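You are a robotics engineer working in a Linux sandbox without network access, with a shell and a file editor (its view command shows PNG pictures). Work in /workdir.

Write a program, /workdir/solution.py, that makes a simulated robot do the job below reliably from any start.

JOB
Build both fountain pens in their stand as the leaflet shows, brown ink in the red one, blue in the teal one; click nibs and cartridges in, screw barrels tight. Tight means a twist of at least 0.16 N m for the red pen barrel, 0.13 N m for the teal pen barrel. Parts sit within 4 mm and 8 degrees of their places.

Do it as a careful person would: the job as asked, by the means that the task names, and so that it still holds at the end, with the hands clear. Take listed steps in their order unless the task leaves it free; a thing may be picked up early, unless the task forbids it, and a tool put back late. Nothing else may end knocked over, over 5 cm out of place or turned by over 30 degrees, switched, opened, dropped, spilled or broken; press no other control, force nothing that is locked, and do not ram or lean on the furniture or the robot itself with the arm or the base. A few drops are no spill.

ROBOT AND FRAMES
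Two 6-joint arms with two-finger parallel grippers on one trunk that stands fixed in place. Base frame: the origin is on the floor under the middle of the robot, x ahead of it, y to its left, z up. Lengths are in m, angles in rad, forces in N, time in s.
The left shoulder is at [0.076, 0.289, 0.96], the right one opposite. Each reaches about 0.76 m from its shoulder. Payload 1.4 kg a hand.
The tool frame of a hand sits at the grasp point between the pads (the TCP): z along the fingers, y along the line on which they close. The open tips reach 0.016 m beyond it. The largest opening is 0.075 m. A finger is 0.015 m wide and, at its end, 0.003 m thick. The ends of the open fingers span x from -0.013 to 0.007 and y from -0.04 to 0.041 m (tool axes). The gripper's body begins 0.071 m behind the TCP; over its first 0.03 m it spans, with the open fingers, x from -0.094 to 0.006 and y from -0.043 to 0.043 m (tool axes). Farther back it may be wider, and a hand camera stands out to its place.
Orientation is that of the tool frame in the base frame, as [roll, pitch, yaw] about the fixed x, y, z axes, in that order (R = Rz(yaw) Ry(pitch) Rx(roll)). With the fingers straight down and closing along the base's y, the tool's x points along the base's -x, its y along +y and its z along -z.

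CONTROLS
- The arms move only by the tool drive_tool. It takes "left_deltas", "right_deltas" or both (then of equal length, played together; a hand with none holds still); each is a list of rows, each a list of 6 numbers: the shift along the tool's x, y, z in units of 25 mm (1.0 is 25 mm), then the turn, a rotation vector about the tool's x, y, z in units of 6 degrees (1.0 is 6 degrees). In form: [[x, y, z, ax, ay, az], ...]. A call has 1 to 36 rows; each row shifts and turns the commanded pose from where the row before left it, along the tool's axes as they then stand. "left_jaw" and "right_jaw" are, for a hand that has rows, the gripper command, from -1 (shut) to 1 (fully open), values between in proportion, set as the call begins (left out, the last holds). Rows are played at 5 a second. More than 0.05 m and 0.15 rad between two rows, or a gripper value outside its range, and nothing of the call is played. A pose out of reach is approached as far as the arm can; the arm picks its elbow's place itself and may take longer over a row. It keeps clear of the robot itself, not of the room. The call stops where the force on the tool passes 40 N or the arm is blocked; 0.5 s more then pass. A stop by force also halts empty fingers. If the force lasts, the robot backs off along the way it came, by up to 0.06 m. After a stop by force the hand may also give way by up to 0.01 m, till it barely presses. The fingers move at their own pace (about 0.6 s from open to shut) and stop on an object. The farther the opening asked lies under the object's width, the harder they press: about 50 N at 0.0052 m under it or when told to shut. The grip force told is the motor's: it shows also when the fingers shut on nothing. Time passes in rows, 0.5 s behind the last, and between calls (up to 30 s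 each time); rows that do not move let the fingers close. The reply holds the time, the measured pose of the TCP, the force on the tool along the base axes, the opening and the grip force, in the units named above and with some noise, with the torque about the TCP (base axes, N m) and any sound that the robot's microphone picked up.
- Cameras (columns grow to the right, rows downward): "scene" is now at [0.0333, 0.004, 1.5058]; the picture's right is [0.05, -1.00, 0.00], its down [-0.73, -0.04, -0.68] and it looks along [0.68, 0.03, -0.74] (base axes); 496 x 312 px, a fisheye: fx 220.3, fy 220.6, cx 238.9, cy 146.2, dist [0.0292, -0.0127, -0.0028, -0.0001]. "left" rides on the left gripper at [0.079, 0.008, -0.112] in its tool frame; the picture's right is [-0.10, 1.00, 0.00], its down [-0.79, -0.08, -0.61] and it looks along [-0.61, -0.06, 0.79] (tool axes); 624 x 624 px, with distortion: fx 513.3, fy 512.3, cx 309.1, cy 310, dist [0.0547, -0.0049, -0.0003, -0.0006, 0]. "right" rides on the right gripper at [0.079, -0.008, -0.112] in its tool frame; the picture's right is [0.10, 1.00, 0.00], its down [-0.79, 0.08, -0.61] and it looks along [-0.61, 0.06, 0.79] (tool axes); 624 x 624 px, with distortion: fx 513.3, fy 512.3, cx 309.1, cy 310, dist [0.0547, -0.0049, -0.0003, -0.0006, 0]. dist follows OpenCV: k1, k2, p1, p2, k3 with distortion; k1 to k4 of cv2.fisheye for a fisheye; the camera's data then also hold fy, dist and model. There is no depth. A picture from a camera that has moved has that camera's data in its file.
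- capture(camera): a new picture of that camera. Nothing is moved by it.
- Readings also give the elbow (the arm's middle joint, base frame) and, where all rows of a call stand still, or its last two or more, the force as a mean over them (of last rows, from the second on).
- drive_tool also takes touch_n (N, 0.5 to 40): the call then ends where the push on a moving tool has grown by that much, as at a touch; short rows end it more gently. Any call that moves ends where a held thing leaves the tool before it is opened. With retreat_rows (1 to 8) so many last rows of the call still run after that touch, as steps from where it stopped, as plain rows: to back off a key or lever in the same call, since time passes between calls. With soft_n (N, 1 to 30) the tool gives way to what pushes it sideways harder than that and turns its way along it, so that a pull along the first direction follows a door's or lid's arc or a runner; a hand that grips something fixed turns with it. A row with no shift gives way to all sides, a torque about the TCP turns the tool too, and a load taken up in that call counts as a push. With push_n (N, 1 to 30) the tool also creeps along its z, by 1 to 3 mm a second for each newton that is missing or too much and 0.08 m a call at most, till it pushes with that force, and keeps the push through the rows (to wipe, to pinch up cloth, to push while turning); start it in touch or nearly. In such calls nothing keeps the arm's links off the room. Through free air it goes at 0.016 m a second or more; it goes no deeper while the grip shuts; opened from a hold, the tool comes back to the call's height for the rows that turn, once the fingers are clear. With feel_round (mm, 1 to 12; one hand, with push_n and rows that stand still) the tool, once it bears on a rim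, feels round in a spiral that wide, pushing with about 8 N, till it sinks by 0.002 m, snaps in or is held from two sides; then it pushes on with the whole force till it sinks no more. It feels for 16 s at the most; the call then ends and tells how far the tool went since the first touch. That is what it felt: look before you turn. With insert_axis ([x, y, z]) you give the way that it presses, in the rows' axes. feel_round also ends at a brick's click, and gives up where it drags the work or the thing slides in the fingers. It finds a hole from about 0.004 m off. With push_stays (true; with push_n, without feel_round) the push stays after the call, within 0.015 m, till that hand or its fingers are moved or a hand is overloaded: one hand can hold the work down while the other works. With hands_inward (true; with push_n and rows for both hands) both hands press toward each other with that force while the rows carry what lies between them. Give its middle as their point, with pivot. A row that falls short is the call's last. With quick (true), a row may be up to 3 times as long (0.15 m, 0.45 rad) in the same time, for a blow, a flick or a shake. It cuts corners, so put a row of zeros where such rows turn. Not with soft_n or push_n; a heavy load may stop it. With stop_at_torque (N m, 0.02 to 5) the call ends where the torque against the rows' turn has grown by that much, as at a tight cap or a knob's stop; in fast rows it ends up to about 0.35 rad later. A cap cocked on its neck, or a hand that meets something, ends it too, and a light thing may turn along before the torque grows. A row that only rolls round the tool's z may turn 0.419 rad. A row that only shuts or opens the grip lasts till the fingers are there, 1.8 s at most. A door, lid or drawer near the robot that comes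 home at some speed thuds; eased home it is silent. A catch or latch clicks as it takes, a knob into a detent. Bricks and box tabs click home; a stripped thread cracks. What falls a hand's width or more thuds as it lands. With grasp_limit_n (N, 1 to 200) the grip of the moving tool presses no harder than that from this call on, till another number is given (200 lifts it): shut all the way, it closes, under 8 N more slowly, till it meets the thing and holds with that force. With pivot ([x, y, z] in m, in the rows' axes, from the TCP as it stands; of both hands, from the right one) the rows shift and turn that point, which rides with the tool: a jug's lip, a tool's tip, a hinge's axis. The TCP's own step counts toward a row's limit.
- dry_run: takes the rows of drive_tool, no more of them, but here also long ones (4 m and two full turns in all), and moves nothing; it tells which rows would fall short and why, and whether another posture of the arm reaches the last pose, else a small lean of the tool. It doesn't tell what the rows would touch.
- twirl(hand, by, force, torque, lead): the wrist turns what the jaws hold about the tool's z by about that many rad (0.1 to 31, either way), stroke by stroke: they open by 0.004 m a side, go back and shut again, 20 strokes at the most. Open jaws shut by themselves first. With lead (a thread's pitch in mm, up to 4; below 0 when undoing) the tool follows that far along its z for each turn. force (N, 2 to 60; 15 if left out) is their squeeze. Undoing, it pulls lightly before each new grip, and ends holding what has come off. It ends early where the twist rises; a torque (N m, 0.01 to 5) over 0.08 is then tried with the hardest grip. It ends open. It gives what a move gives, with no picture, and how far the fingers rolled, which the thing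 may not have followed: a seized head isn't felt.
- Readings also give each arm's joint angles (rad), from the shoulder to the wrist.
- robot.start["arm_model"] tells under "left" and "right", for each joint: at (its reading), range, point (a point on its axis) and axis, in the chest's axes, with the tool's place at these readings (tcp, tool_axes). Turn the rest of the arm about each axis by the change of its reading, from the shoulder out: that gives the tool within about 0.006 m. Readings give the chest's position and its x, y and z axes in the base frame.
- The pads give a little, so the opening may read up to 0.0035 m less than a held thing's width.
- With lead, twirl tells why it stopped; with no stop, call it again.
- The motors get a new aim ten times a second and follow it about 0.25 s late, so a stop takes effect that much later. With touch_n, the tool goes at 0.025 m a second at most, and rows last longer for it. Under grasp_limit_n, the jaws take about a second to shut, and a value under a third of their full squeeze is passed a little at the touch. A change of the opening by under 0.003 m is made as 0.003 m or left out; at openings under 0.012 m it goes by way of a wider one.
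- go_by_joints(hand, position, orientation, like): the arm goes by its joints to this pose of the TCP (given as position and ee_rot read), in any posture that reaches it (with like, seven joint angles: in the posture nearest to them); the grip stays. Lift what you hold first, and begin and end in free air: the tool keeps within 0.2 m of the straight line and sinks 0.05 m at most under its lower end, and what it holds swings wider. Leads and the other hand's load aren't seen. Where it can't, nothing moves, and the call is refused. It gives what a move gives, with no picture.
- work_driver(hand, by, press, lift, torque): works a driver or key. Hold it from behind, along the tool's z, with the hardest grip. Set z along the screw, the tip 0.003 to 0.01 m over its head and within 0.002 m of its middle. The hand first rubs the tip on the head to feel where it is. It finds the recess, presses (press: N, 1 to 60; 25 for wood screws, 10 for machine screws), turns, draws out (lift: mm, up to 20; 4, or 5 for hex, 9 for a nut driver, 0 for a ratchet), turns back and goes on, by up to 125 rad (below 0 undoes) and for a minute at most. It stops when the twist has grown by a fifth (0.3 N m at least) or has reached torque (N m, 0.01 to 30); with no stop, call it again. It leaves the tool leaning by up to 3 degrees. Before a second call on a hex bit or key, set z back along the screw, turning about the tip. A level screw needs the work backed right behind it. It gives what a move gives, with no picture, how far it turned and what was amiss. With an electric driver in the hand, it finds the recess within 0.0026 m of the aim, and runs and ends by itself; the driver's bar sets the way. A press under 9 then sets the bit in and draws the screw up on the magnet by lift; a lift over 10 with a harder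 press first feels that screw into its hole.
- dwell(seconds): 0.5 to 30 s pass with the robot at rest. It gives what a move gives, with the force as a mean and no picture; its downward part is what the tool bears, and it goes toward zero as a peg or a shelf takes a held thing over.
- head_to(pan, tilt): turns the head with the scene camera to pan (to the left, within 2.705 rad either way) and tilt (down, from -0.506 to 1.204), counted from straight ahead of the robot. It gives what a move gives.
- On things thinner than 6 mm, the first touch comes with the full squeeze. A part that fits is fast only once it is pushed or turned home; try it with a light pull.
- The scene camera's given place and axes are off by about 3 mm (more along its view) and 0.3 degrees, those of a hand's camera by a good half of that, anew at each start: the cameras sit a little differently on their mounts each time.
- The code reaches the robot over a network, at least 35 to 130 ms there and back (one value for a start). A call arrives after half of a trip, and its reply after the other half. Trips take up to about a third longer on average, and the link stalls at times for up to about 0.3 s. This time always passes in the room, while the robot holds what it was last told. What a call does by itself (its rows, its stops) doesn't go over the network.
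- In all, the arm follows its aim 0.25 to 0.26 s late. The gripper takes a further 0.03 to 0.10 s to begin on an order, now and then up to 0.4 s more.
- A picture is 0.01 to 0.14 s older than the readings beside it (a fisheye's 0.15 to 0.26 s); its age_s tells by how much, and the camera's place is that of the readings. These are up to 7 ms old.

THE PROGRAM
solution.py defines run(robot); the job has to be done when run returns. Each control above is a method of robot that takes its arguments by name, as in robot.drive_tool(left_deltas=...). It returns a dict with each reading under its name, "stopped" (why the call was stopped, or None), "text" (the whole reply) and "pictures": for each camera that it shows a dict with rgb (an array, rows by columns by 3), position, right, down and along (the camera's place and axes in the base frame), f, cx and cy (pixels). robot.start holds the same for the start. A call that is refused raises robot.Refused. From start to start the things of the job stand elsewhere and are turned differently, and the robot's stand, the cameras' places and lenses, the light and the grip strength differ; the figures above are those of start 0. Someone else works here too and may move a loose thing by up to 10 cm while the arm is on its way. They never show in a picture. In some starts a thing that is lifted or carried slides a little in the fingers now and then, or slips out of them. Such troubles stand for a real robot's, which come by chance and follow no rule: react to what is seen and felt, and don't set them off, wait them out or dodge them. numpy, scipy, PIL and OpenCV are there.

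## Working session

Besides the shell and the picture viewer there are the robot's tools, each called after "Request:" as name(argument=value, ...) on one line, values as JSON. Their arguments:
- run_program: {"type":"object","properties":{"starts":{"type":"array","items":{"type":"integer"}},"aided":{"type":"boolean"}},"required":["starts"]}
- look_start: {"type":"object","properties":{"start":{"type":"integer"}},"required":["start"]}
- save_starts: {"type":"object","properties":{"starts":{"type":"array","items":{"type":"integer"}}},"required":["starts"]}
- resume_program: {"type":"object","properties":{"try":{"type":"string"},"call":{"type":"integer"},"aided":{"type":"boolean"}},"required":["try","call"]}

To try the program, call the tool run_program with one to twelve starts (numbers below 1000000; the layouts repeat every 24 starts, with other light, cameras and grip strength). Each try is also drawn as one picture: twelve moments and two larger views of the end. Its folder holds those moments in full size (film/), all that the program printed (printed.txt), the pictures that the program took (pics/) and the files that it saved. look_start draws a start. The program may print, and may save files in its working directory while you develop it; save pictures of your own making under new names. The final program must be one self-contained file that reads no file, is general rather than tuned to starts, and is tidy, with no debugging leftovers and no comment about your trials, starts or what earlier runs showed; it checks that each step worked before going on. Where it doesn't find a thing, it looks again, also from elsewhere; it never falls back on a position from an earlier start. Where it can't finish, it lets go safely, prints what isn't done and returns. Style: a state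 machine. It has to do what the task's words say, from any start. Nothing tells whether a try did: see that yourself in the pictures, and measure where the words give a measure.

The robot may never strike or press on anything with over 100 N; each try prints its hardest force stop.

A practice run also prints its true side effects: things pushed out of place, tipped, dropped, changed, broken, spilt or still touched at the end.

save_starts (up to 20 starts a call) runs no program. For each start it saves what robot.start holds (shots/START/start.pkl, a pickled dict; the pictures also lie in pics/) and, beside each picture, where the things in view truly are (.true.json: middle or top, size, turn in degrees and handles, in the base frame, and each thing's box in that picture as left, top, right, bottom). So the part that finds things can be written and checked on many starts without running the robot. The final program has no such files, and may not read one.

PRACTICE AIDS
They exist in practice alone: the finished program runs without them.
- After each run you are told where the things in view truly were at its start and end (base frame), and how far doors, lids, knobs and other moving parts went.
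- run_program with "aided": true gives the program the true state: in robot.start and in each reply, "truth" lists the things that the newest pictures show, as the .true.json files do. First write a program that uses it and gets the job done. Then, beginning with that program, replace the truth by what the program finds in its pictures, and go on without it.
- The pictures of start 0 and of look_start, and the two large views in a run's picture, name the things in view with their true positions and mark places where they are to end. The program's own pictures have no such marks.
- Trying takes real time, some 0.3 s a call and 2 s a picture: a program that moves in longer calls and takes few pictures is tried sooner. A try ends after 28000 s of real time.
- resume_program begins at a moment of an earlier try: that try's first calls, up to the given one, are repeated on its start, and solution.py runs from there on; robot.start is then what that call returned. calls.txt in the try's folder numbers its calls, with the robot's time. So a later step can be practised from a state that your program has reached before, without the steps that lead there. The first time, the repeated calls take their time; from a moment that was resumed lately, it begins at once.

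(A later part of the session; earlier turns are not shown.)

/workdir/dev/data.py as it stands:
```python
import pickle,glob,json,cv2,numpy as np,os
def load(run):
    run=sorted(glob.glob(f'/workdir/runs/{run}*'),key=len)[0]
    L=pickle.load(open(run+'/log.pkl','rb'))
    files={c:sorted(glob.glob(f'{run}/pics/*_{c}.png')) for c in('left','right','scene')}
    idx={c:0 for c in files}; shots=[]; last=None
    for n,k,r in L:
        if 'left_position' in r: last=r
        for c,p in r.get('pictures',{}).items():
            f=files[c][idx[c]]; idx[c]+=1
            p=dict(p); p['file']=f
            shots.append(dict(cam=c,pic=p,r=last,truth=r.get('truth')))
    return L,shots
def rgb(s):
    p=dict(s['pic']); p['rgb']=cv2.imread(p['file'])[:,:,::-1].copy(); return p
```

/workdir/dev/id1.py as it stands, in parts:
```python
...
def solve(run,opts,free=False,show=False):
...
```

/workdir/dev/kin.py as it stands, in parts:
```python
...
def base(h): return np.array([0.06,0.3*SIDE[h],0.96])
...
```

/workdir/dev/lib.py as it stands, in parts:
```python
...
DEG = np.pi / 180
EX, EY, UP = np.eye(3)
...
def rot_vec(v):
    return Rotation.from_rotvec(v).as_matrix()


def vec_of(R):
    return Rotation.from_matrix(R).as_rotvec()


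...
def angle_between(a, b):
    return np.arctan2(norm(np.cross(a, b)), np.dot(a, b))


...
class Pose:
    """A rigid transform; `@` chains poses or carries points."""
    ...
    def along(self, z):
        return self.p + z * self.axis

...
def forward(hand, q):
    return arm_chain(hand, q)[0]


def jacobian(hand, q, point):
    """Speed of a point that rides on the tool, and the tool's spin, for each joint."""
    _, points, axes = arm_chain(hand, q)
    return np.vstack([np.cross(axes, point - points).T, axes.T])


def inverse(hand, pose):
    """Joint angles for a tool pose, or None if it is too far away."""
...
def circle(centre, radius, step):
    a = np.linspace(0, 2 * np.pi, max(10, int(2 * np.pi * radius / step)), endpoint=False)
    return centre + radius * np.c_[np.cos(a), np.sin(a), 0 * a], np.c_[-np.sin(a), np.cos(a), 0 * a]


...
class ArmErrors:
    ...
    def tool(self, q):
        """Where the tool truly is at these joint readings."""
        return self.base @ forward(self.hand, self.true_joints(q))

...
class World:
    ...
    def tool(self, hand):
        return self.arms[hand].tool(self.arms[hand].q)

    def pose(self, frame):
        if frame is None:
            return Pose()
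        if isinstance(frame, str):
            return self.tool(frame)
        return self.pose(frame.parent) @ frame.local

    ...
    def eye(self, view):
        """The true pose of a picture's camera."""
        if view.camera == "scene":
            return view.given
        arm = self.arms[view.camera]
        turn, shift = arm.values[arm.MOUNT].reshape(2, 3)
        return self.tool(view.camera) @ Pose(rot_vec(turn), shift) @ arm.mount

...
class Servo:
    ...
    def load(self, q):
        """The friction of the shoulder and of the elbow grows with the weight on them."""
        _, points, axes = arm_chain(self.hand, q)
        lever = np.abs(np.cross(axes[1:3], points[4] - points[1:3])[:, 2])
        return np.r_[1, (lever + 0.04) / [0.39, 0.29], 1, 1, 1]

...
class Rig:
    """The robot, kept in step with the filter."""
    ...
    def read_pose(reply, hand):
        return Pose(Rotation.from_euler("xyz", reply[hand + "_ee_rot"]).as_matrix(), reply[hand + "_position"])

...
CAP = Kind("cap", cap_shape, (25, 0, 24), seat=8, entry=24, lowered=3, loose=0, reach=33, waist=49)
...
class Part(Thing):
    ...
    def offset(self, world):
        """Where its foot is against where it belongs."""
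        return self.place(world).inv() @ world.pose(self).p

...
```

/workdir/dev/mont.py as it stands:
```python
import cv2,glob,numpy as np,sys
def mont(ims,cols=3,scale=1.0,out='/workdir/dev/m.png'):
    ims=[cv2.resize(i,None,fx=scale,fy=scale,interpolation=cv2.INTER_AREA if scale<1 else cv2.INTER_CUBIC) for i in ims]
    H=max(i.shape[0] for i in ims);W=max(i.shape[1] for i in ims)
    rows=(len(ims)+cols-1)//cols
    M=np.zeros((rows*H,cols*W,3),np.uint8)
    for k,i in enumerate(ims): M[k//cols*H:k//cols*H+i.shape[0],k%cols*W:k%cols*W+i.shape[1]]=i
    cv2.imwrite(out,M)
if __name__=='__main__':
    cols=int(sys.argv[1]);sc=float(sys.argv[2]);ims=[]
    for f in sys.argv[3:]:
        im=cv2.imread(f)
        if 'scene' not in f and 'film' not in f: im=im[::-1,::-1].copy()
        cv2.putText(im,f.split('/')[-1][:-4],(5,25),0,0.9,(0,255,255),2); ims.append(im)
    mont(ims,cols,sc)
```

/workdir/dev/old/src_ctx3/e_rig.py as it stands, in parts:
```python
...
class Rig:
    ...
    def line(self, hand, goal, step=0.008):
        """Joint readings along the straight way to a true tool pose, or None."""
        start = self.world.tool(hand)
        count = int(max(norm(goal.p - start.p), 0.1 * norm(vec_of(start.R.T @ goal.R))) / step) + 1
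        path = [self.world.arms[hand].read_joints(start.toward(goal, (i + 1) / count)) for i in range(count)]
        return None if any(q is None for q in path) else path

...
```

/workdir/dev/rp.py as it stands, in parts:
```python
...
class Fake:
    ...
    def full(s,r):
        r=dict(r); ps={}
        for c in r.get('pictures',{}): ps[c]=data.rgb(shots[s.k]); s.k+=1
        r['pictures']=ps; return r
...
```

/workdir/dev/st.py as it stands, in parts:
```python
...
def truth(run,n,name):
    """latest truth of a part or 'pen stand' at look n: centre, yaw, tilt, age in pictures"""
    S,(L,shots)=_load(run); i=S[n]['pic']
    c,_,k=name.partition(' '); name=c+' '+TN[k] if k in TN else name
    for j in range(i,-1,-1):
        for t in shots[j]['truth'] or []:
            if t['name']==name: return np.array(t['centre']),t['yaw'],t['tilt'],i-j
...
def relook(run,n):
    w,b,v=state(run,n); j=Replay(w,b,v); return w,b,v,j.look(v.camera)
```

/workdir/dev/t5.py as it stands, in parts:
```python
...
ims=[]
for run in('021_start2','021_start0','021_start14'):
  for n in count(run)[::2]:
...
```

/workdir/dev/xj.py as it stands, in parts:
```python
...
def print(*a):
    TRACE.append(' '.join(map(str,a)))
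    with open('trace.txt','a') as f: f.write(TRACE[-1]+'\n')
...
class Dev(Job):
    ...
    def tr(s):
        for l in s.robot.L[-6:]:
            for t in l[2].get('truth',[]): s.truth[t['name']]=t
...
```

Request:
run_program(starts=[0,17,5,10], aided=true)

```text
start 0: the program ran to its end; ended at 772 s after 440 calls; force stops 0; side effects: pen red ink is still touched; picture: runs/022_start0/film.png
truly, at the start (base frame, m): pen stand middle [0.574, 0.016, 0.756], turned -91.0 degrees; teal desk pen cap middle [0.527, -0.167, 0.794], turned -11.0 degrees; red nib section middle [0.477, -0.022, 0.748], turned -153.0 degrees; brown ink cartridge middle [0.478, -0.157, 0.793], turned -11.0 degrees; teal nib section middle [0.395, 0.001, 0.748], turned 10.0 degrees; blue ink cartridge middle [0.427, 0.225, 0.793], turned -23.0 degrees; teal pen barrel middle [0.576, -0.176, 0.823], turned -11.0 degrees; pen part holder middle [0.502, -0.162, 0.772], turned -11.0 degrees; pen part holder middle [0.45, 0.215, 0.772], turned -23.0 degrees; pen leaflet middle [0.724, 0.05, 0.873], turned -90.0 degrees
truly, at the end (base frame, m): pen stand middle [0.574, 0.016, 0.756], turned -91.0 degrees; red desk pen cap middle [0.578, 0.059, 0.791], turned -12.0 degrees; teal desk pen cap middle [0.573, -0.029, 0.778], turned -20.0 degrees; red nib section middle [0.582, 0.057, 0.813], turned -117.0 degrees; brown ink cartridge middle [0.27, 0.414, 0.982], turned 72.0 degrees; red pen barrel middle [0.519, 0.186, 0.823], turned -23.0 degrees; teal nib section middle [0.573, -0.029, 0.8], turned -177.0 degrees; teal pen barrel middle [0.576, -0.176, 0.823], turned -11.0 degrees; pen part holder middle [0.45, 0.215, 0.772], turned -23.0 degrees;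 pen part holder middle [0.502, -0.162, 0.772], turned -11.0 degrees
36 troubles; Not done: brown cartridge, red barrel, blue cartridge, teal barrel

start 17: the program ran to its end; ended at 1236 s after 543 calls; force stops 0; side effects: none; picture: runs/022_start17/film.png
truly, at the start (base frame, m): pen stand middle [0.543, 0.092, 0.756], turned 78.0 degrees; red desk pen cap middle [0.524, 0.269, 0.794], turned -10.0 degrees; teal desk pen cap middle [0.531, -0.091, 0.794], turned 30.0 degrees; red nib section middle [0.457, 0.025, 0.748], turned -170.0 degrees; brown ink cartridge middle [0.488, -0.115, 0.793], turned 30.0 degrees; red pen barrel middle [0.573, 0.26, 0.823], turned -10.0 degrees; teal nib section middle [0.411, 0.114, 0.748], turned 47.0 degrees; teal pen barrel middle [0.575, -0.066, 0.823], turned 30.0 degrees; pen part holder middle [0.51, -0.103, 0.772], turned 30.0 degrees; pen part holder middle [0.499, 0.274, 0.772], turned -10.0 degrees
truly, at the end (base frame, m): pen stand middle [0.544, 0.093, 0.756], turned 78.0 degrees; red pen barrel middle [0.573, 0.26, 0.823], turned -10.0 degrees; teal pen barrel middle [0.553, 0.137, 0.858], turned -166.0 degrees; pen part holder middle [0.499, 0.274, 0.772], turned -10.0 degrees
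10 troubles; Not done: red nib section, brown cartridge, red barrel

start 5: the program ran to its end; ended at 1905 s after 790 calls; force stops 0; side effects: none; picture: runs/022_start5/film.png
truly, at the start (base frame, m): pen stand middle [0.492, -0.068, 0.756], turned 176.0 degrees; red desk pen cap middle [0.504, 0.22, 0.794], turned -10.0 degrees; teal desk pen cap middle [0.524, -0.202, 0.794], turned -10.0 degrees; red nib section middle [0.565, 0.127, 0.748], turned 31.0 degrees; brown ink cartridge middle [0.475, -0.194, 0.793], turned -10.0 degrees; red pen barrel middle [0.553, 0.211, 0.823], turned -10.0 degrees; teal nib section middle [0.584, 0.034, 0.748], turned -73.0 degrees; blue ink cartridge middle [0.454, 0.228, 0.793], turned -10.0 degrees; teal pen barrel middle [0.574, -0.21, 0.823], turned -10.0 degrees; pen part holder middle [0.5, -0.198, 0.772], turned -10.0 degrees; pen part holder middle [0.479, 0.224, 0.772], turned -10.0 degrees
truly, at the end (base frame, m): pen stand middle [0.491, -0.068, 0.756], turned 176.0 degrees; red desk pen cap middle [0.536, -0.072, 0.778], turned -14.0 degrees; teal desk pen cap middle [0.446, -0.065, 0.778], turned -35.0 degrees; red nib section middle [0.536, -0.072, 0.8], turned 179.0 degrees; red pen barrel middle [0.536, -0.072, 0.857], turned -117.0 degrees; teal nib section middle [0.446, -0.065, 0.8], turned -122.0 degrees; teal pen barrel middle [0.447, -0.065, 0.857], turned -23.0 degrees; pen part holder middle [0.479, 0.224, 0.772], turned -10.0 degrees; pen part holder middle [0.5, -0.198, 0.772], turned -9.0 degrees
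1 troubles; Both pens are built.

start 10: the program ran to its end; ended at 1318 s after 686 calls; force stops 0; side effects: none; picture: runs/022_start10/film.png
truly, at the start (base frame, m): pen stand middle [0.532, 0.01, 0.756], turned -83.0 degrees; teal desk pen cap middle [0.538, -0.129, 0.794], turned -2.0 degrees; red pen barrel middle [0.537, 0.273, 0.823], turned 21.0 degrees; teal nib section middle [0.425, 0.121, 0.748], turned -103.0 degrees; blue ink cartridge middle [0.444, 0.237, 0.793], turned 21.0 degrees; teal pen barrel middle [0.588, -0.131, 0.823], turned -2.0 degrees; pen part holder middle [0.467, 0.246, 0.772], turned 21.0 degrees
truly, at the end (base frame, m): pen stand middle [0.531, 0.01, 0.756], turned -84.0 degrees; red desk pen cap middle [0.526, 0.055, 0.778], turned 31.0 degrees; teal desk pen cap middle [0.535, -0.035, 0.778], turned -6.0 degrees; red nib section middle [0.526, 0.055, 0.8], turned 141.0 degrees; red pen barrel middle [0.537, 0.274, 0.823], turned 20.0 degrees; teal pen barrel middle [0.588, -0.131, 0.823], turned -2.0 degrees; pen part holder middle [0.467, 0.247, 0.772], turned 20.0 degrees; pen part holder middle [0.513, -0.128, 0.772], turned -2.0 degrees
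18 troubles; Not done: brown cartridge, red barrel, blue cartridge, teal barrel
```

```bash
cd /workdir/dev; cat > tr.sh <<'E'
#!/bin/bash
# tr.sh RUN [width] : the trace without looks and routine lines; repeated failures are folded
python3 - "$1" "${2:-300}" <<'P'
import sys,re,glob
f=glob.glob('/workdir/runs/%s/trace.txt'%sys.argv[1])[0]; W=int(sys.argv[2]); L=[]; look=0
for l in open(f):
    l=l.rstrip().replace(' section','').replace('cartridge','ink')
    m=re.match(r'  look (\d+)',l)
    if m: look=int(m[1]); continue
    if l.startswith('    ') and 'File' not in l or re.match(r'== (survey|recover|check|let_go)|The .* is in',l): continue
    m=re.match(r'== (\w+) (.*?) +call (\d+)',l)
    if m: L.append('%s %s @%s #%d'%(m[1],m[2],m[3],look+1)); continue
    if not L: L.append('')
    m=re.match(r'press (\d+)',l)
    if m: L[-1]+=' '+m[1]+('*' if 'snap' in l else ''); continue
    m=re.match(r'stroke \d+ (\d+) (\S+)',l)
    if m: L[-1]+=' %d'%round(100*float(m[2]))+('!' if 'crack' in l else ''); continue
    l=re.sub(r'^(red|teal|brown|blue) \w+: ','!',l); l=re.sub(r'^check \w+ \w+','ck',l).replace('lowered','lo').replace('True','T').replace('False','F').replace('None','-')
    l=re.sub(r'-?\d+\.\d*',lambda m:'%.0f'%float(m[0]) if abs(float(m[0]))>9 else '%.1f'%float(m[0]) if abs(float(m[0]))>.2 or not l.startswith('plan') else '%.0f'%(1000*float(m[0])),l) if 'twist' not in l else l
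    L[-1]+=' ; '+re.sub(r' +',' ',l)
prev=None;k=0
for l in L:
    key=re.sub(r'[@#]\d+','',l)
    if key==prev: k+=1; continue
    if k: print('   (x%d more)'%k); k=0
    print(l[:W]); prev=key
if k: print('   (x%d more)'%k)
P
E
for r in 0 17; do echo "### $r"; ./tr.sh 022_start$r 220 | head -42; done
```

```text
### 0
pick red cap @6 #1
insert red cap @18 #5 ; lo [-0.8 0.3 3.5] - T ; ck [-0.2 -0.2 0.5]
pick teal cap @37 #14
insert teal cap @52 #18 ; lo [0.3 0.1 1.4] - T ; ck [0.1 0.0 0.4]
pick red nib @75 #27
insert red nib @91 #31
lay red nib @91 #31
pick red nib @102 #33
insert red nib @117 #37 ; lo [ 0.1 -0.3 10] - T ; ck [-0.1 0.1 1.1]
press red nib @142 #46 5 9 13 16* ; ck [ 0.2 0.2 -1.8]
pick teal nib @167 #50
insert teal nib @182 #54 ; lo [1.3 0.3 8.1] - T ; ck [ 0.4 0.6 -0.3]
press teal nib @202 #63 ; !the teal nib is not to be seen before the fingers ; !it is not in its place
find teal nib @232 #67 ; ck [ 0.1 -0.2 0.6]
press teal nib @240 #69 5 9* ; ck [ 0.1 0.1 -1.3]
pick blue ink @259 #73
insert blue ink @271 #77 ; lo [ 0.3 0.2 10] T T ; lo [ 1.3 -0.2 6.6 ] - T
press blue ink @294 #87 5 9 13 16 19 22 25 28 ; !it did not click under 28 N
pick brown ink @317 #87 ; !the fingers do not get to their place
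pick brown ink @331 #89
insert brown ink @349 #93 ; lo [-0.4 0.9 10] T T ; !it is not to be seen in the fingers ; !the left arm does not reach that far ; !the left arm does not reach that far ; !the left arm does not reach that far ; !the left 
finish brown ink @437 #104 ; Not done: brown ink, red barrel, blue ink, teal barrel
### 17
pick teal cap @6 #1 ; !the left arm does not follow
pick teal cap @27 #4
insert teal cap @42 #8 ; lo [-1.0 12 24] T T ; lo [ 1.6 13 25] T T ; lo [-0.6 -1.6 2.0] - T ; ck [-0.1 0.1 0.5]
pick red cap @86 #27
insert red cap @97 #31 ; lo [ 0.9 -0.6 6.7] - T ; ck [ 0.1 -0.3 0.5]
pick teal nib @123 #40
insert teal nib @138 #44
lay teal nib @138 #44
pick teal nib @149 #46
insert teal nib @163 #50 ; lo [-0.7 -0.8 11] - T ; ck [-0.3 0.1 1.1]
press teal nib @185 #59 5 9 13* ; ck [ 0.1 -0.1 -0.6]
pick red nib @209 #64
insert red nib @224 #68 ; !the other hand finds no place to watch from
   (x8 more)
lay red nib @314 #77
pick blue ink @325 #79
insert blue ink @337 #83 ; lo [0.8 0.2 8.5] T T
press blue ink @354 #90 5 9 13 16* ; ck [0.1 0.2 0.0]
pick teal barrel @364 #92
insert teal barrel @376 #96 ; lo [0.1 0.6 3.6] T T ; ck [0.1 0.4 3.1]
hold teal barrel @394 #105 ; plan right 71 50 59 80 310 64 30
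reach teal barrel @409 #108 12 11 6 8 12 14 6 11 12 12 15 14 14 11 14 16 16 7 19 16 19 16 ; The teal barrel took a twist of 0.19 N m. ; ck [ 0.6 -0.3 1.6]
finish  @539 #136 ; Not done: red nib, brown ink, red barrel
```

```bash
cd /workdir/dev; sleep 1; for r in 10 5; do echo "### $r"; ./tr.sh 022_start$r 220 | head -42; done
```

```text
### 10
pick teal cap @5 #1
insert teal cap @19 #5 ; lo [ 0.5 -0.6 4.1] - T ; ck [ 0.0 -0.0 0.7]
pick red cap @38 #14
insert red cap @50 #18 ; lo [0.1 0.8 4.6] - T ; ck [-0.2 -0.0 0.6]
pick teal nib @74 #27
insert teal nib @89 #31
lay teal nib @89 #31
pick teal nib @100 #33
insert teal nib @113 #37 ; lo [ -4.5 -11 18] T T ; lo [ 1.0 -0.1 8.0] - T ; ck [-0.1 0.1 1.3]
press teal nib @152 #51 5 9 13* ; ck [ 0.2 -0.2 -1.0]
pick red nib @176 #55
insert red nib @194 #60 ; lo [ 1.2 0.7 11] T T ; ck [-0.5 0.3 0.4]
press red nib @219 #69 5 9 13* ; ck [-0.3 -0.1 -0.8]
pick blue ink @243 #73
insert blue ink @259 #77 ; lo [-0.4 2.2 10] T T ; lo [ 0.9 -1.4 10] T T ; lo [ 0.8 2.7 12] T T ; lo [-1.7 0.5 12] T T ; lo [-2.7 1.4 11] T T ; !it does not find its way in
insert blue ink @342 #104 ; lo [-0.7 1.6 11] T T ; lo [-2.6 3.5 9] T T ; lo [ 1.3 1.9 11] T T ; lo [1.0 2.8 8.5] T T
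press blue ink @405 #126 5 9 13 16 19 ; !it did not click under 19 N ; !it is not in its place
find blue ink @442 #128
pick blue ink @444 #128 ; !there is no grip on it
   (x1 more)
find blue ink @452 #128
pick blue ink @459 #129
insert blue ink @472 #133 ; !it is not to be seen in the fingers
   (x3 more)
lay blue ink @546 #149
set_down blue ink @546 #149
pick brown ink @550 #149 ; !the brown ink is not to be seen before the fingers
   (x2 more)
find brown ink @590 #155
pick brown ink @592 #155 ; !it is not where it was
find brown ink @601 #156
pick brown ink @603 #156 ; !it is not where it was
find brown ink @614 #157
pick brown ink @622 #159
insert brown ink @635 #163
lay brown ink @635 #163
pick brown ink @645 #165 ; !the right arm does not reach that far
pick brown ink @655 #166 ; !it is not where it was
find brown ink @664 #167
pick brown ink @666 #167 ; !it is not where it was
find brown ink @675 #168
pick brown ink @677 #168 ; !it is not where it was
### 5
pick red cap @6 #1
insert red cap @19 #5 ; lo [0.6 1.8 4.1] - T ; ck [-0.3 0.3 0.7]
pick teal cap @41 #14
insert teal cap @54 #18 ; lo [0.5 1.1 2.8] - T ; ck [0.1 0.2 0.6]
pick red nib @72 #27
insert red nib @84 #31
lay red nib @84 #31
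pick red nib @94 #33
insert red nib @110 #37 ; lo [-0.4 0.3 9] T T ; ck [-0.0 -0.1 1.1]
press red nib @132 #46 5 9* ; ck [ 0.1 0.1 -1.0]
pick teal nib @151 #50
insert teal nib @169 #54
lay teal nib @169 #54
pick teal nib @179 #56
insert teal nib @194 #60 ; lo [1.9 1.4 8.0] T T ; ck [-0.2 0.0 0.9]
press teal nib @218 #69 5 9 13 16* ; ck [ 0.5 0.1 -0.0]
pick brown ink @240 #73
insert brown ink @253 #77 ; lo [0.9 1.2 5.4] - T
press brown ink @268 #84 5 9* ; ck [ 0.2 0.2 -1.4]
pick blue ink @276 #86
insert blue ink @292 #90 ; lo [-0.1 -0.7 5.5] - T
press blue ink @310 #97 5 9 13 16 19 22 25 ; !it did not click under 25 N ; ck [-0.2 -0.1 3.0]
press blue ink @334 #98 5 9 13* ; ck [-0.0 0.2 -0.2]
pick red barrel @355 #102
insert red barrel @367 #106 ; lo [ 0.4 -0.0 5.2 ] T T ; ck [ 0.3 -0.0 3.1]
hold red barrel @392 #115 ; plan left 68 260 59 50 90 64 30
reach red barrel @405 #118 11 13 13 15 8 14 6 10 7 8 10 6 7 8 8 7 8 8 14 12 12 12 11 14 12 12 9 12 10 14 10 11 12 10 5 34 26 ; The red barrel took a twist of 0.35 N m. ; ck [-0.1 -0.3 1.9]
pick teal barrel @624 #161
insert teal barrel @639 #165 ; lo [-0.3 -0.4 11] T T ; ck [-0.2 0.4 3.2]
hold teal barrel @663 #174 ; plan left -55 70 59 50 100 64 100
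reach teal barrel @677 #177 -4 0 1 0 -1 -4 0 -2 -4 -4 25 22 ; The teal barrel took a twist of 0.25 N m. ; ck [ 0.1 -0.5 1.5]
finish  @786 #194 ; Both pens are built.
```

```bash
cd /workdir/dev; cat > t6.py <<'E'
from st import *
import sys
run=sys.argv[1]; name=sys.argv[2]
for n in map(int,sys.argv[3].split(',')):
    w,b,v,seen=relook(run,n); p=b.N[name]
    t=truth(run,n,name); c=truth(run,n,p.base.name if p.kind is not CAP else 'pen stand')
    est=(w.pose(p).along(p.shape.length/2)-w.pose(p.base).along(p.base.shape.length/2 if p.kind is not CAP else .016))*1000
    print(n,'o' if v.camera==p.parent else 'H',seen.get(p),seen.get(p.base),'est',est.round(1),'true',((t[0]-c[0])*1000).round(0),'tilt %.1f/%s base %.1f/%s'%(angle_between(w.pose(p).axis,UP)/DEG,t[2],angle_between(w.pose(p.base).axis,UP)/DEG,c[2]),'off',(p.offset(w)*1000).round(1))
E
python t6.py 022_start10 "blue cartridge" 79,80,81,82,83,84,85,86,87,88,91,92,93; python zz.py "blue cartridge" 12 22 6 d 022_start10:81,82,83,86,87,88,91,92,93,97,98,103
```

```text
79 o True True est [-6.7  3.3 48.7] true [-6.  5. 48.] tilt 1.0/1 base 0.8/0 off [3.3 6.3 9.8]
80 H True True est [-7.1  4.6 48.5] true [-6.  5. 48.] tilt 1.4/1 base 0.8/0 off [4.5 6.5 9.6]
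81 o True True est [ 4.7  2.1 64.6] true [ 6.  1. 64.] tilt 2.1/3 base 0.8/0 off [ 0.9 -5.9 25.6]
82 H True True est [ 4.7  1.6 64.6] true [ 6.  1. 64.] tilt 2.7/3 base 0.8/0 off [ 1.1 -5.8 25.6]
83 H True True est [-1.9  1.7 49. ] true [-3.  2. 50.] tilt 1.8/3 base 5.4/6 off [-0.4  2.1 10.1]
84 o True True est [-4.   6.5 55.5] true [-3.  8. 54.] tilt 6.1/5 base 0.9/0 off [ 4.6  3.3 16.7]
85 H True True est [-4.4  8.5 54.4] true [-3.  8. 54.] tilt 5.4/5 base 0.6/0 off [ 7.   3.6 15.5]
86 o True True est [-3.  -1.2 50.5] true [-2. -1. 50.] tilt 0.3/0 base 0.4/0 off [-1.   3.  11.5]
87 H True True est [-3.3 -0.6 50.3] true [-2. -1. 50.] tilt 1.0/0 base 0.4/0 off [-0.5  3.1 11.4]
88 H True True est [ 1.7  0.8 48.6] true [ 1.  2. 49.] tilt 1.7/2 base 1.7/1 off [ 1.  -1.4  9.6]
91 o True True est [-2.  -0.8 56.6] true [-1. -1. 56.] tilt 1.0/1 base 1.1/0 off [-0.9  1.1 17.6]
92 H True True est [-2.2 -0.4 56.4] true [-1. -1. 56.] tilt 1.4/1 base 1.1/0 off [-0.7  1.2 17.4]
93 H True True est [-2.8  2.2 50.5] true [-2.  2. 50.] tilt 2.7/3 base 4.5/5 off [ 1.   3.  11.6]
```

View /workdir/dev/m.png

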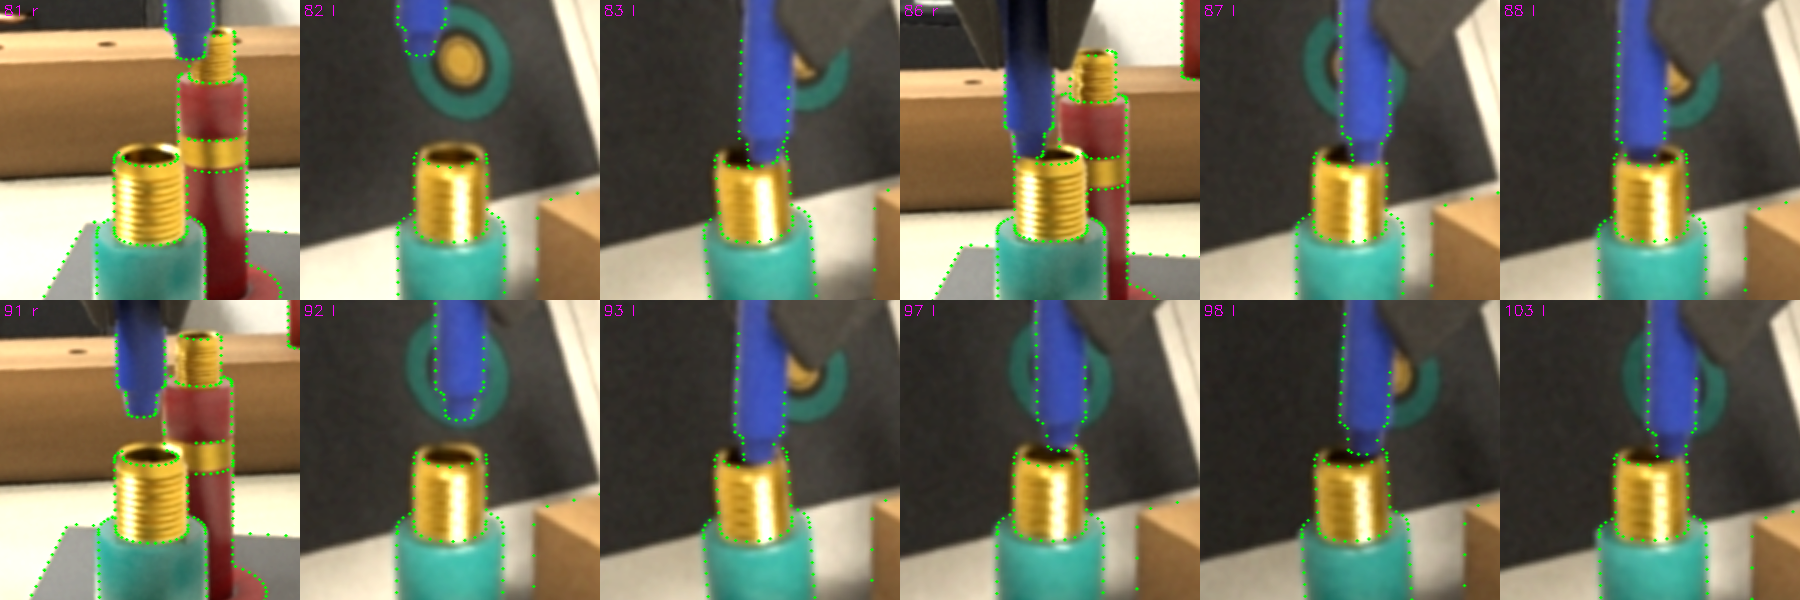

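```bash
cd /workdir/dev; cat cl.py; cat log.py | head -40; python cl.py 022_start10 259 300 right | cut -c1-200
```

```text
"""cl.py RUN a b [hand]: compact list of calls"""
import sys,data,numpy as np
np.set_printoptions(precision=1,suppress=True,linewidth=170)
L,_=data.load(sys.argv[1]); L=[l for l in L if l[0]!='note']
for i in range(int(sys.argv[2]),min(len(L),int(sys.argv[3])+1)):
    n,k,r=L[i]
    if n=='capture': print(i,'cap',k['camera']); continue
    h='left' if 'left_deltas' in k or k.get('hand')=='left' else 'right'
    if len(sys.argv)>4 and h!=sys.argv[4]: continue
    t=r['text']; note=t[:t.find('t:')].strip()[:110] if len(sys.argv)>5 or 'reach' in t or 'short' in t or r.get('stopped') else ''
    print(i,n[:5],h[0],len(k.get(h+'_deltas',[])),'q',np.degrees(np.delete(r[h+'_joint angles'],2)),'p',(np.array(r[h+'_position'])*1e3).round(),'F',np.array(r[h+'_ft_force']).round(),'g%.1f'%(r[h+'_finger_gap']*1e3),r.get('heard') or '',note)
class Log:
    def __init__(s,robot):
        s._r=robot; s.start=robot.start; s.Refused=robot.Refused; s.L=[('start',{},s._strip(robot.start))]
    def _strip(s,r):
        d=dict(r); d['pictures']={c:{k:v for k,v in p.items() if k!='rgb'} for c,p in r.get('pictures',{}).items()}; return d
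    def __getattr__(s,n):
        f=getattr(s._r,n)
        def g(**k):
            r=f(**k); s.L.append((n,k,s._strip(r))); return r
        return g
    def pics(s): return sum(len(l[2].get('pictures',{})) for l in s.L)-1
    def note(s,*a): s.L.append(('note',a,{}))
    def save(s): pickle.dump(s.L,open('log.pkl','wb'))
def run(robot):
    robot=Log(robot)
    try: main(robot)
    finally: robot.save()
259 cap right
260 drive r 36 q [ 42.9  53.8  46.5  49.1  86.6 -16. ] p [480.  87. 902.] F [ 3.  4. -2.] g6.0  
261 drive r 36 q [ 19.1  50.   46.1  71.4  44.1 -75.2] p [511. -49. 946.] F [ 4.  3. -2.] g6.0  
262 drive r 5 q [ 19.5  58.1  45.5  64.1  44.1 -74.6] p [531. -38. 883.] F [-11.  -4.   0.] g6.0  
263 cap right
265 cap left
266 drive r 7 q [ 17.9  56.9  54.1  56.4  38.5 -76.2] p [530. -39. 864.] F [ 9.  2. -1.] g6.0  
267 cap right
268 cap left
269 drive r 3 q [ 16.7  56.2  54.1  56.5  37.4 -76.6] p [535. -47. 872.] F [ 7.  2. -2.] g6.0  
270 drive r 4 q [ 17.   56.1  54.2  56.4  37.4 -76.6] p [534. -44. 872.] F [ 0.  0. -4.] g6.0  
271 drive r 3 q [ 17.1  56.1  54.2  56.3  37.4 -77.2] p [534. -43. 873.] F [-1. -0. -3.] g6.0  
272 drive r 4 q [ 17.3  56.1  53.7  56.3  37.4 -76.6] p [535. -41. 876.] F [-1.  0. -3.] g6.0  
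273 drive r 3 q [ 17.3  56.8  52.   56.9  37.4 -77.2] p [539. -40. 878.] F [-4. -1.  1.] g6.0  
274 cap right
275 cap left
276 drive r 4 q [ 17.7  57.1  53.4  57.4  39.3 -76.8] p [531. -43. 864.] F [ 3. -0.  4.] g6.0  
277 drive r 4 q [ 18.1  57.2  52.4  57.9  39.8 -76.5] p [532. -40. 867.] F [-6. -2.  0.] g6.0  
278 drive r 4 q [ 18.   57.5  53.8  55.6  37.  -76.5] p [531. -35. 863.] F [ 9. -2.  8.] g6.0  
279 cap left
280 drive r 8 q [ 20.2  60.4  44.1  63.8  44.1 -74.3] p [531. -31. 870.] F [-12.  -3.  -0.] g6.0  
281 cap right
282 cap left
283 drive r 5 q [ 17.5  61.1  46.5  65.2  39.7 -78.6] p [526. -47. 858.] F [-7. -1.  2.] g6.0  
284 drive r 6 q [ 17.5  57.3  52.2  58.3  39.4 -77.1] p [533. -45. 867.] F [11.  3. -1.] g6.0  
285 drive r 3 q [ 17.5  56.9  53.2  57.4  39.5 -76.8] p [533. -45. 866.] F [11.  2. -1.] g6.0  
286 cap right
287 cap left
288 drive r 4 q [ 17.4  56.7  53.3  56.6  39.6 -76.6] p [536. -45. 868.] F [ 7.  1. -2.] g6.0  
289 drive r 4 q [ 17.5  55.9  55.1  56.4  39.4 -76.4] p [531. -46. 867.] F [ 3.  1. -2.] g6.0  
290 drive r 4 q [ 17.4  56.   54.5  56.1  39.  -76.4] p [533. -44. 870.] F [-4. -1.  0.] g6.0  
291 drive r 4 q [ 17.4  56.7  55.   54.2  38.6 -76.6] p [537. -42. 862.] F [-1.  1.  3.] g6.0  
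292 cap left
293 drive r 6 q [ 17.4  60.8  44.4  64.1  38.9 -77.4] p [537. -43. 873.] F [-14.  -2.  -1.] g6.0  
294 cap right
295 cap left
296 drive r 7 q [ 17.4  56.5  53.6  57.   39.6 -77.1] p [535. -46. 868.] F [13.  2. -0.] g6.0  
297 drive r 4 q [ 17.8  55.6  55.1  56.   40.1 -75.6] p [531. -44. 868.] F [12.  1. -1.] g6.0  
298 drive r 4 q [ 17.8  55.5  55.2  55.9  39.6 -76.2] p [531. -43. 869.] F [ 9.  2. -2.] g6.0  
299 drive r 3 q [ 18.   55.9  54.2  56.6  39.8 -76.7] p [532. -42. 870.] F [-12.  -2.  -0.] g6.0  
300 cap right
```

```bash
cd /workdir/dev; cat > lead.py <<'E'
"""lead.py RUN hand a b : joint motion and lead (integrated aim - reading) per call"""
import sys,data,numpy as np
from lib import *
np.set_printoptions(precision=1,suppress=True,linewidth=170,floatmode='fixed',sign=' ')
def series(run,h):
    L,_=data.load(run); L=[l for l in L if l[0]!='note']; out=[]
    def rq(r):
        q=np.delete(r[h+'_joint angles'],2); pose=Rig.read_pose(r,h); tool=forward(h,q); weight=np.array([6,6,6,1,1,1]); J=jacobian(h,q,tool.p)*weight[:,None]
        return q+np.linalg.solve(J.T@J+.1*np.eye(6),J.T@(np.r_[pose.p-tool.p,vec_of(pose.R@tool.R.T)]*weight))
    q=rq(L[0][2]); aim=forward(h,q)
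    for i,(n,k,r) in enumerate(L):
        if n=='go_by_joints' and k['hand']==h: aim=Pose(Rotation.from_euler('xyz',k['orientation']).as_matrix(),k['position'])
        elif n=='drive_tool' and h+'_deltas' in k:
            for row in k[h+'_deltas']: aim=aim@Pose(rot_vec(np.array(row[3:])*6*DEG),np.array(row[:3])*.025)
        else: continue
        q2=rq(r); a=inverse(h,aim)
        out.append((i,q2,q2-q,None if a is None else a-q2,np.array(r[h+'_ft_force']),r)); q=q2
    return out
if __name__=='__main__':
    for i,q,dq,lead,F,r in series(sys.argv[1],sys.argv[2]):
        if int(sys.argv[3])<=i<=int(sys.argv[4]): print(i,'q2 %.0f'%(q[2]/DEG),'dq',dq/DEG,'lead',None if lead is None else lead/DEG,'F',F.round().astype(int),r.get('heard') or '',(r.get('stopped') or '')[:20])
E
python lead.py 022_start10 right 244 300
```

```text
246 q2 77 dq [ 59.2  39.3 -28.0 -33.6  23.8  40.0] lead [ 0.2  1.7 -1.6 -1.6  1.3  0.9] F [-7 -5 -2]  
247 q2 60 dq [ 34.4  23.1 -17.2 -19.4  14.3  23.2] lead [-0.3  1.6 -0.8 -1.8  0.8  0.6] F [ -4 -12   0]  
249 q2 51 dq [-1.9  8.1 -9.2  0.3 -1.7 -1.1] lead [-0.7  2.0 -1.7  1.4 -1.3 -1.1] F [ -6 -12   1]  
251 q2 50 dq [-0.4  0.0 -0.5  0.5 -0.7 -0.5] lead [-0.6  2.0 -1.2  0.9 -1.0 -0.8] F [ -6 -14   1]  
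252 q2 41 dq [-1.5  6.5 -8.8  1.5 -0.9 -1.1] lead [-0.5  1.9 -1.2  1.3 -0.8 -0.6] F [ -6 -11   1]  
254 q2 42 dq [ 0.4  0.4  0.3  0.8  1.3  0.1] lead [ 0.1  1.6  1.1  0.6  0.8 -0.7] F [ 0  1  2]  
255 q2 42 dq [-0.0 -0.8  0.7 -0.2 -1.1  0.4] lead [ 0.3 -1.9  0.4  0.7 -0.8  0.6] F [ 5 11 -1]  
256 q2 43 dq [ 0.7 -0.1  0.8 -1.7  0.7 -0.3] lead [ 0.1 -1.8 -0.4 -0.4  1.1 -0.9] F [ 7 14 -1]  
257 q2 43 dq [ 0.0 -0.0  0.1 -0.0  0.4 -0.1] lead [ 0.1 -1.7 -0.5 -0.4  0.7 -0.8] F [ 4  8  0]  
258 q2 39 dq [-0.4 -2.0 -4.4  6.6 -0.4 -0.1] lead [-0.2 -1.8 -2.3  1.9 -0.6 -0.7] F [ 0  0 -3]  
260 q2 46 dq [-19.4 -14.1   7.5  21.5 -34.4 -48.2] lead [-0.6 -1.9 -1.2  1.9 -1.4 -1.3] F [ 3  4 -2]  
261 q2 46 dq [-23.8  -3.8  -0.4  22.3 -42.5 -59.2] lead [-0.6 -1.4 -1.6  1.8 -1.0 -1.0] F [ 4  3 -2]  
262 q2 46 dq [ 0.5  8.1 -0.6 -7.3  0.1  0.5] lead [ 0.2  1.5 -1.3 -1.2  0.8  0.5] F [-11  -4   0]  
266 q2 54 dq [-1.6 -1.1  8.5 -7.6 -5.6 -1.6] lead [-0.7 -1.5 -0.9  0.0 -1.3 -1.1] F [ 9  2 -1]  
269 q2 54 dq [-1.3 -0.8  0.1 -0.1 -1.1 -0.3] lead [-0.4 -1.4 -1.9  0.1 -0.9 -0.8] F [ 7  2 -2]  
270 q2 54 dq [ 0.4 -0.0  0.0  0.0 -0.0 -0.2] lead [ 0.0 -1.4 -2.0  0.1 -0.9 -1.0] F [ 0  0 -4]  
271 q2 54 dq [ 0.0 -0.1  0.1 -0.2 -0.0 -0.4] lead [ 0.3 -1.3 -2.1  0.3 -0.9 -0.8] F [-1  0 -3]  
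272 q2 54 dq [ 0.2 -0.0 -0.5  0.0 -0.0  0.7] lead [ 0.2 -1.3 -1.5  0.2 -0.9  0.5] F [-1  0 -3]  
273 q2 52 dq [ 0.0  0.7 -1.8  0.7 -0.0 -0.7] lead [ 0.3  2.0 -0.6  1.6  1.1 -0.7] F [-4 -1  1]  
276 q2 53 dq [ 0.4  0.4  1.4  0.4  1.9  0.5] lead [ 0.3  1.8  0.3  1.1  1.5  0.8] F [ 3  0  4]  
277 q2 52 dq [ 0.3 -0.1 -0.8  0.5  0.5  0.4] lead [ 0.2  1.8 -0.8  0.7  1.0  0.5] F [-6 -2  0]  
278 q2 54 dq [-0.1  0.5  1.3 -2.2 -2.7 -0.1] lead [ 0.3  2.1  0.9 -1.1  1.7 -1.0] F [ 9 -2  8]  
280 q2 44 dq [ 2.2  2.7 -9.6  8.1  7.0  2.2] lead [ 0.3  2.8 -3.2  2.3  1.3  0.6] F [-12  -3   0]  
283 q2 47 dq [-2.7  0.7  2.4  1.4 -4.4 -4.3] lead [-0.4  2.1 -0.5  0.9 -1.2 -0.8] F [-7 -1  2]  
284 q2 52 dq [-0.0 -3.7  5.7 -6.8 -0.3  1.5] lead [-0.4 -2.2  0.6 -1.3 -1.0  0.8] F [11  3 -1]  
285 q2 53 dq [ 0.0 -0.4  0.9 -0.9  0.2  0.3] lead [-0.4 -2.0  0.2 -1.0  1.2  0.7] F [11  2 -1]  
288 q2 53 dq [-0.1 -0.2  0.2 -0.9  0.1  0.2] lead [-0.4 -1.8 -1.6 -0.1  1.0  0.5] F [ 7  1 -2]  
289 q2 55 dq [ 0.0 -0.9  1.8 -0.1 -0.1  0.1] lead [-0.4 -1.5 -0.8 -0.0 -1.2  0.4] F [ 3  1 -2]  
290 q2 55 dq [ 0.0  0.1 -0.6 -0.3 -0.4  0.0] lead [-0.4  1.9 -2.1  0.3 -0.9  0.3] F [-4 -1  0]  
291 q2 55 dq [-0.0  0.8  0.5 -2.0 -0.4 -0.2] lead [-0.5  2.5 -0.4 -0.2 -0.9 -1.2] F [-1  1  3]  
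293 q2 44 dq [ -0.0   4.0 -10.6  10.0   0.2  -0.8] lead [-0.4  2.7 -2.9  2.0  1.1 -0.6] F [-14  -2  -1]  
296 q2 54 dq [-0.0 -4.3  9.2 -7.2  0.7  0.3] lead [-0.4 -2.1  0.4 -1.0  1.0  0.7] F [ 13   2   0]  
297 q2 55 dq [ 0.3 -0.9  1.4 -0.9  0.5  1.4] lead [ 0.3 -1.5 -1.1 -0.1  1.2  0.6] F [12  1 -1]  
298 q2 55 dq [ 0.1 -0.1  0.1 -0.1 -0.5 -0.6] lead [ 0.2 -1.7 -1.2 -0.1 -1.1 -1.1] F [ 9  2 -2]  
299 q2 54 dq [ 0.1  0.4 -1.0  0.7  0.2 -0.5] lead [ 0.3  2.1 -1.9  1.5  1.3 -0.9] F [-12  -2   0]  
```

```bash
cd /workdir/dev; cat > t7.py <<'E'
from lead import *
import cv2
runs=[('022_start10','right'),('022_start10','left'),('022_start17','left'),('022_start0','left'),('022_start5','right'),('021_start2','right')]
W,H=280,200
im=np.full((3*H,len(runs)*W,3),255,np.uint8)
for c,(run,h) in enumerate(runs):
    S=series(run,h)
    for j in (1,2,3):
        y0=(j-1)*H+H//2
        for v in(-3,-2,-1,0,1,2,3): cv2.line(im,(c*W,y0-v*26),(c*W+W-8,y0-v*26),(0,0,0) if v==0 else (220,220,220),1)
        for i,q,dq,lead,F,r in S:
            if lead is None or abs(dq[j])<.25*DEG or r[h+'_finger_gap']<.016 and (F[2]>7): continue
            x=int((q[2]/DEG-25)/110*W); 
            big=abs(dq[j])>3*DEG
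            cv2.circle(im,(c*W+x,int(y0-np.clip(lead[j]/DEG,-3.7,3.7)*26)),3 if big else 2,(0,0,255) if dq[j]>0 else (255,0,0),1 if big else -1)
        cv2.putText(im,'%s %s j%d'%(run,h[0],j),(c*W+60,(j-1)*H+12),0,.4,(0,0,0),1)
cv2.imwrite('m.png',im)
E
python t7.py
```

```text
(no output)
```

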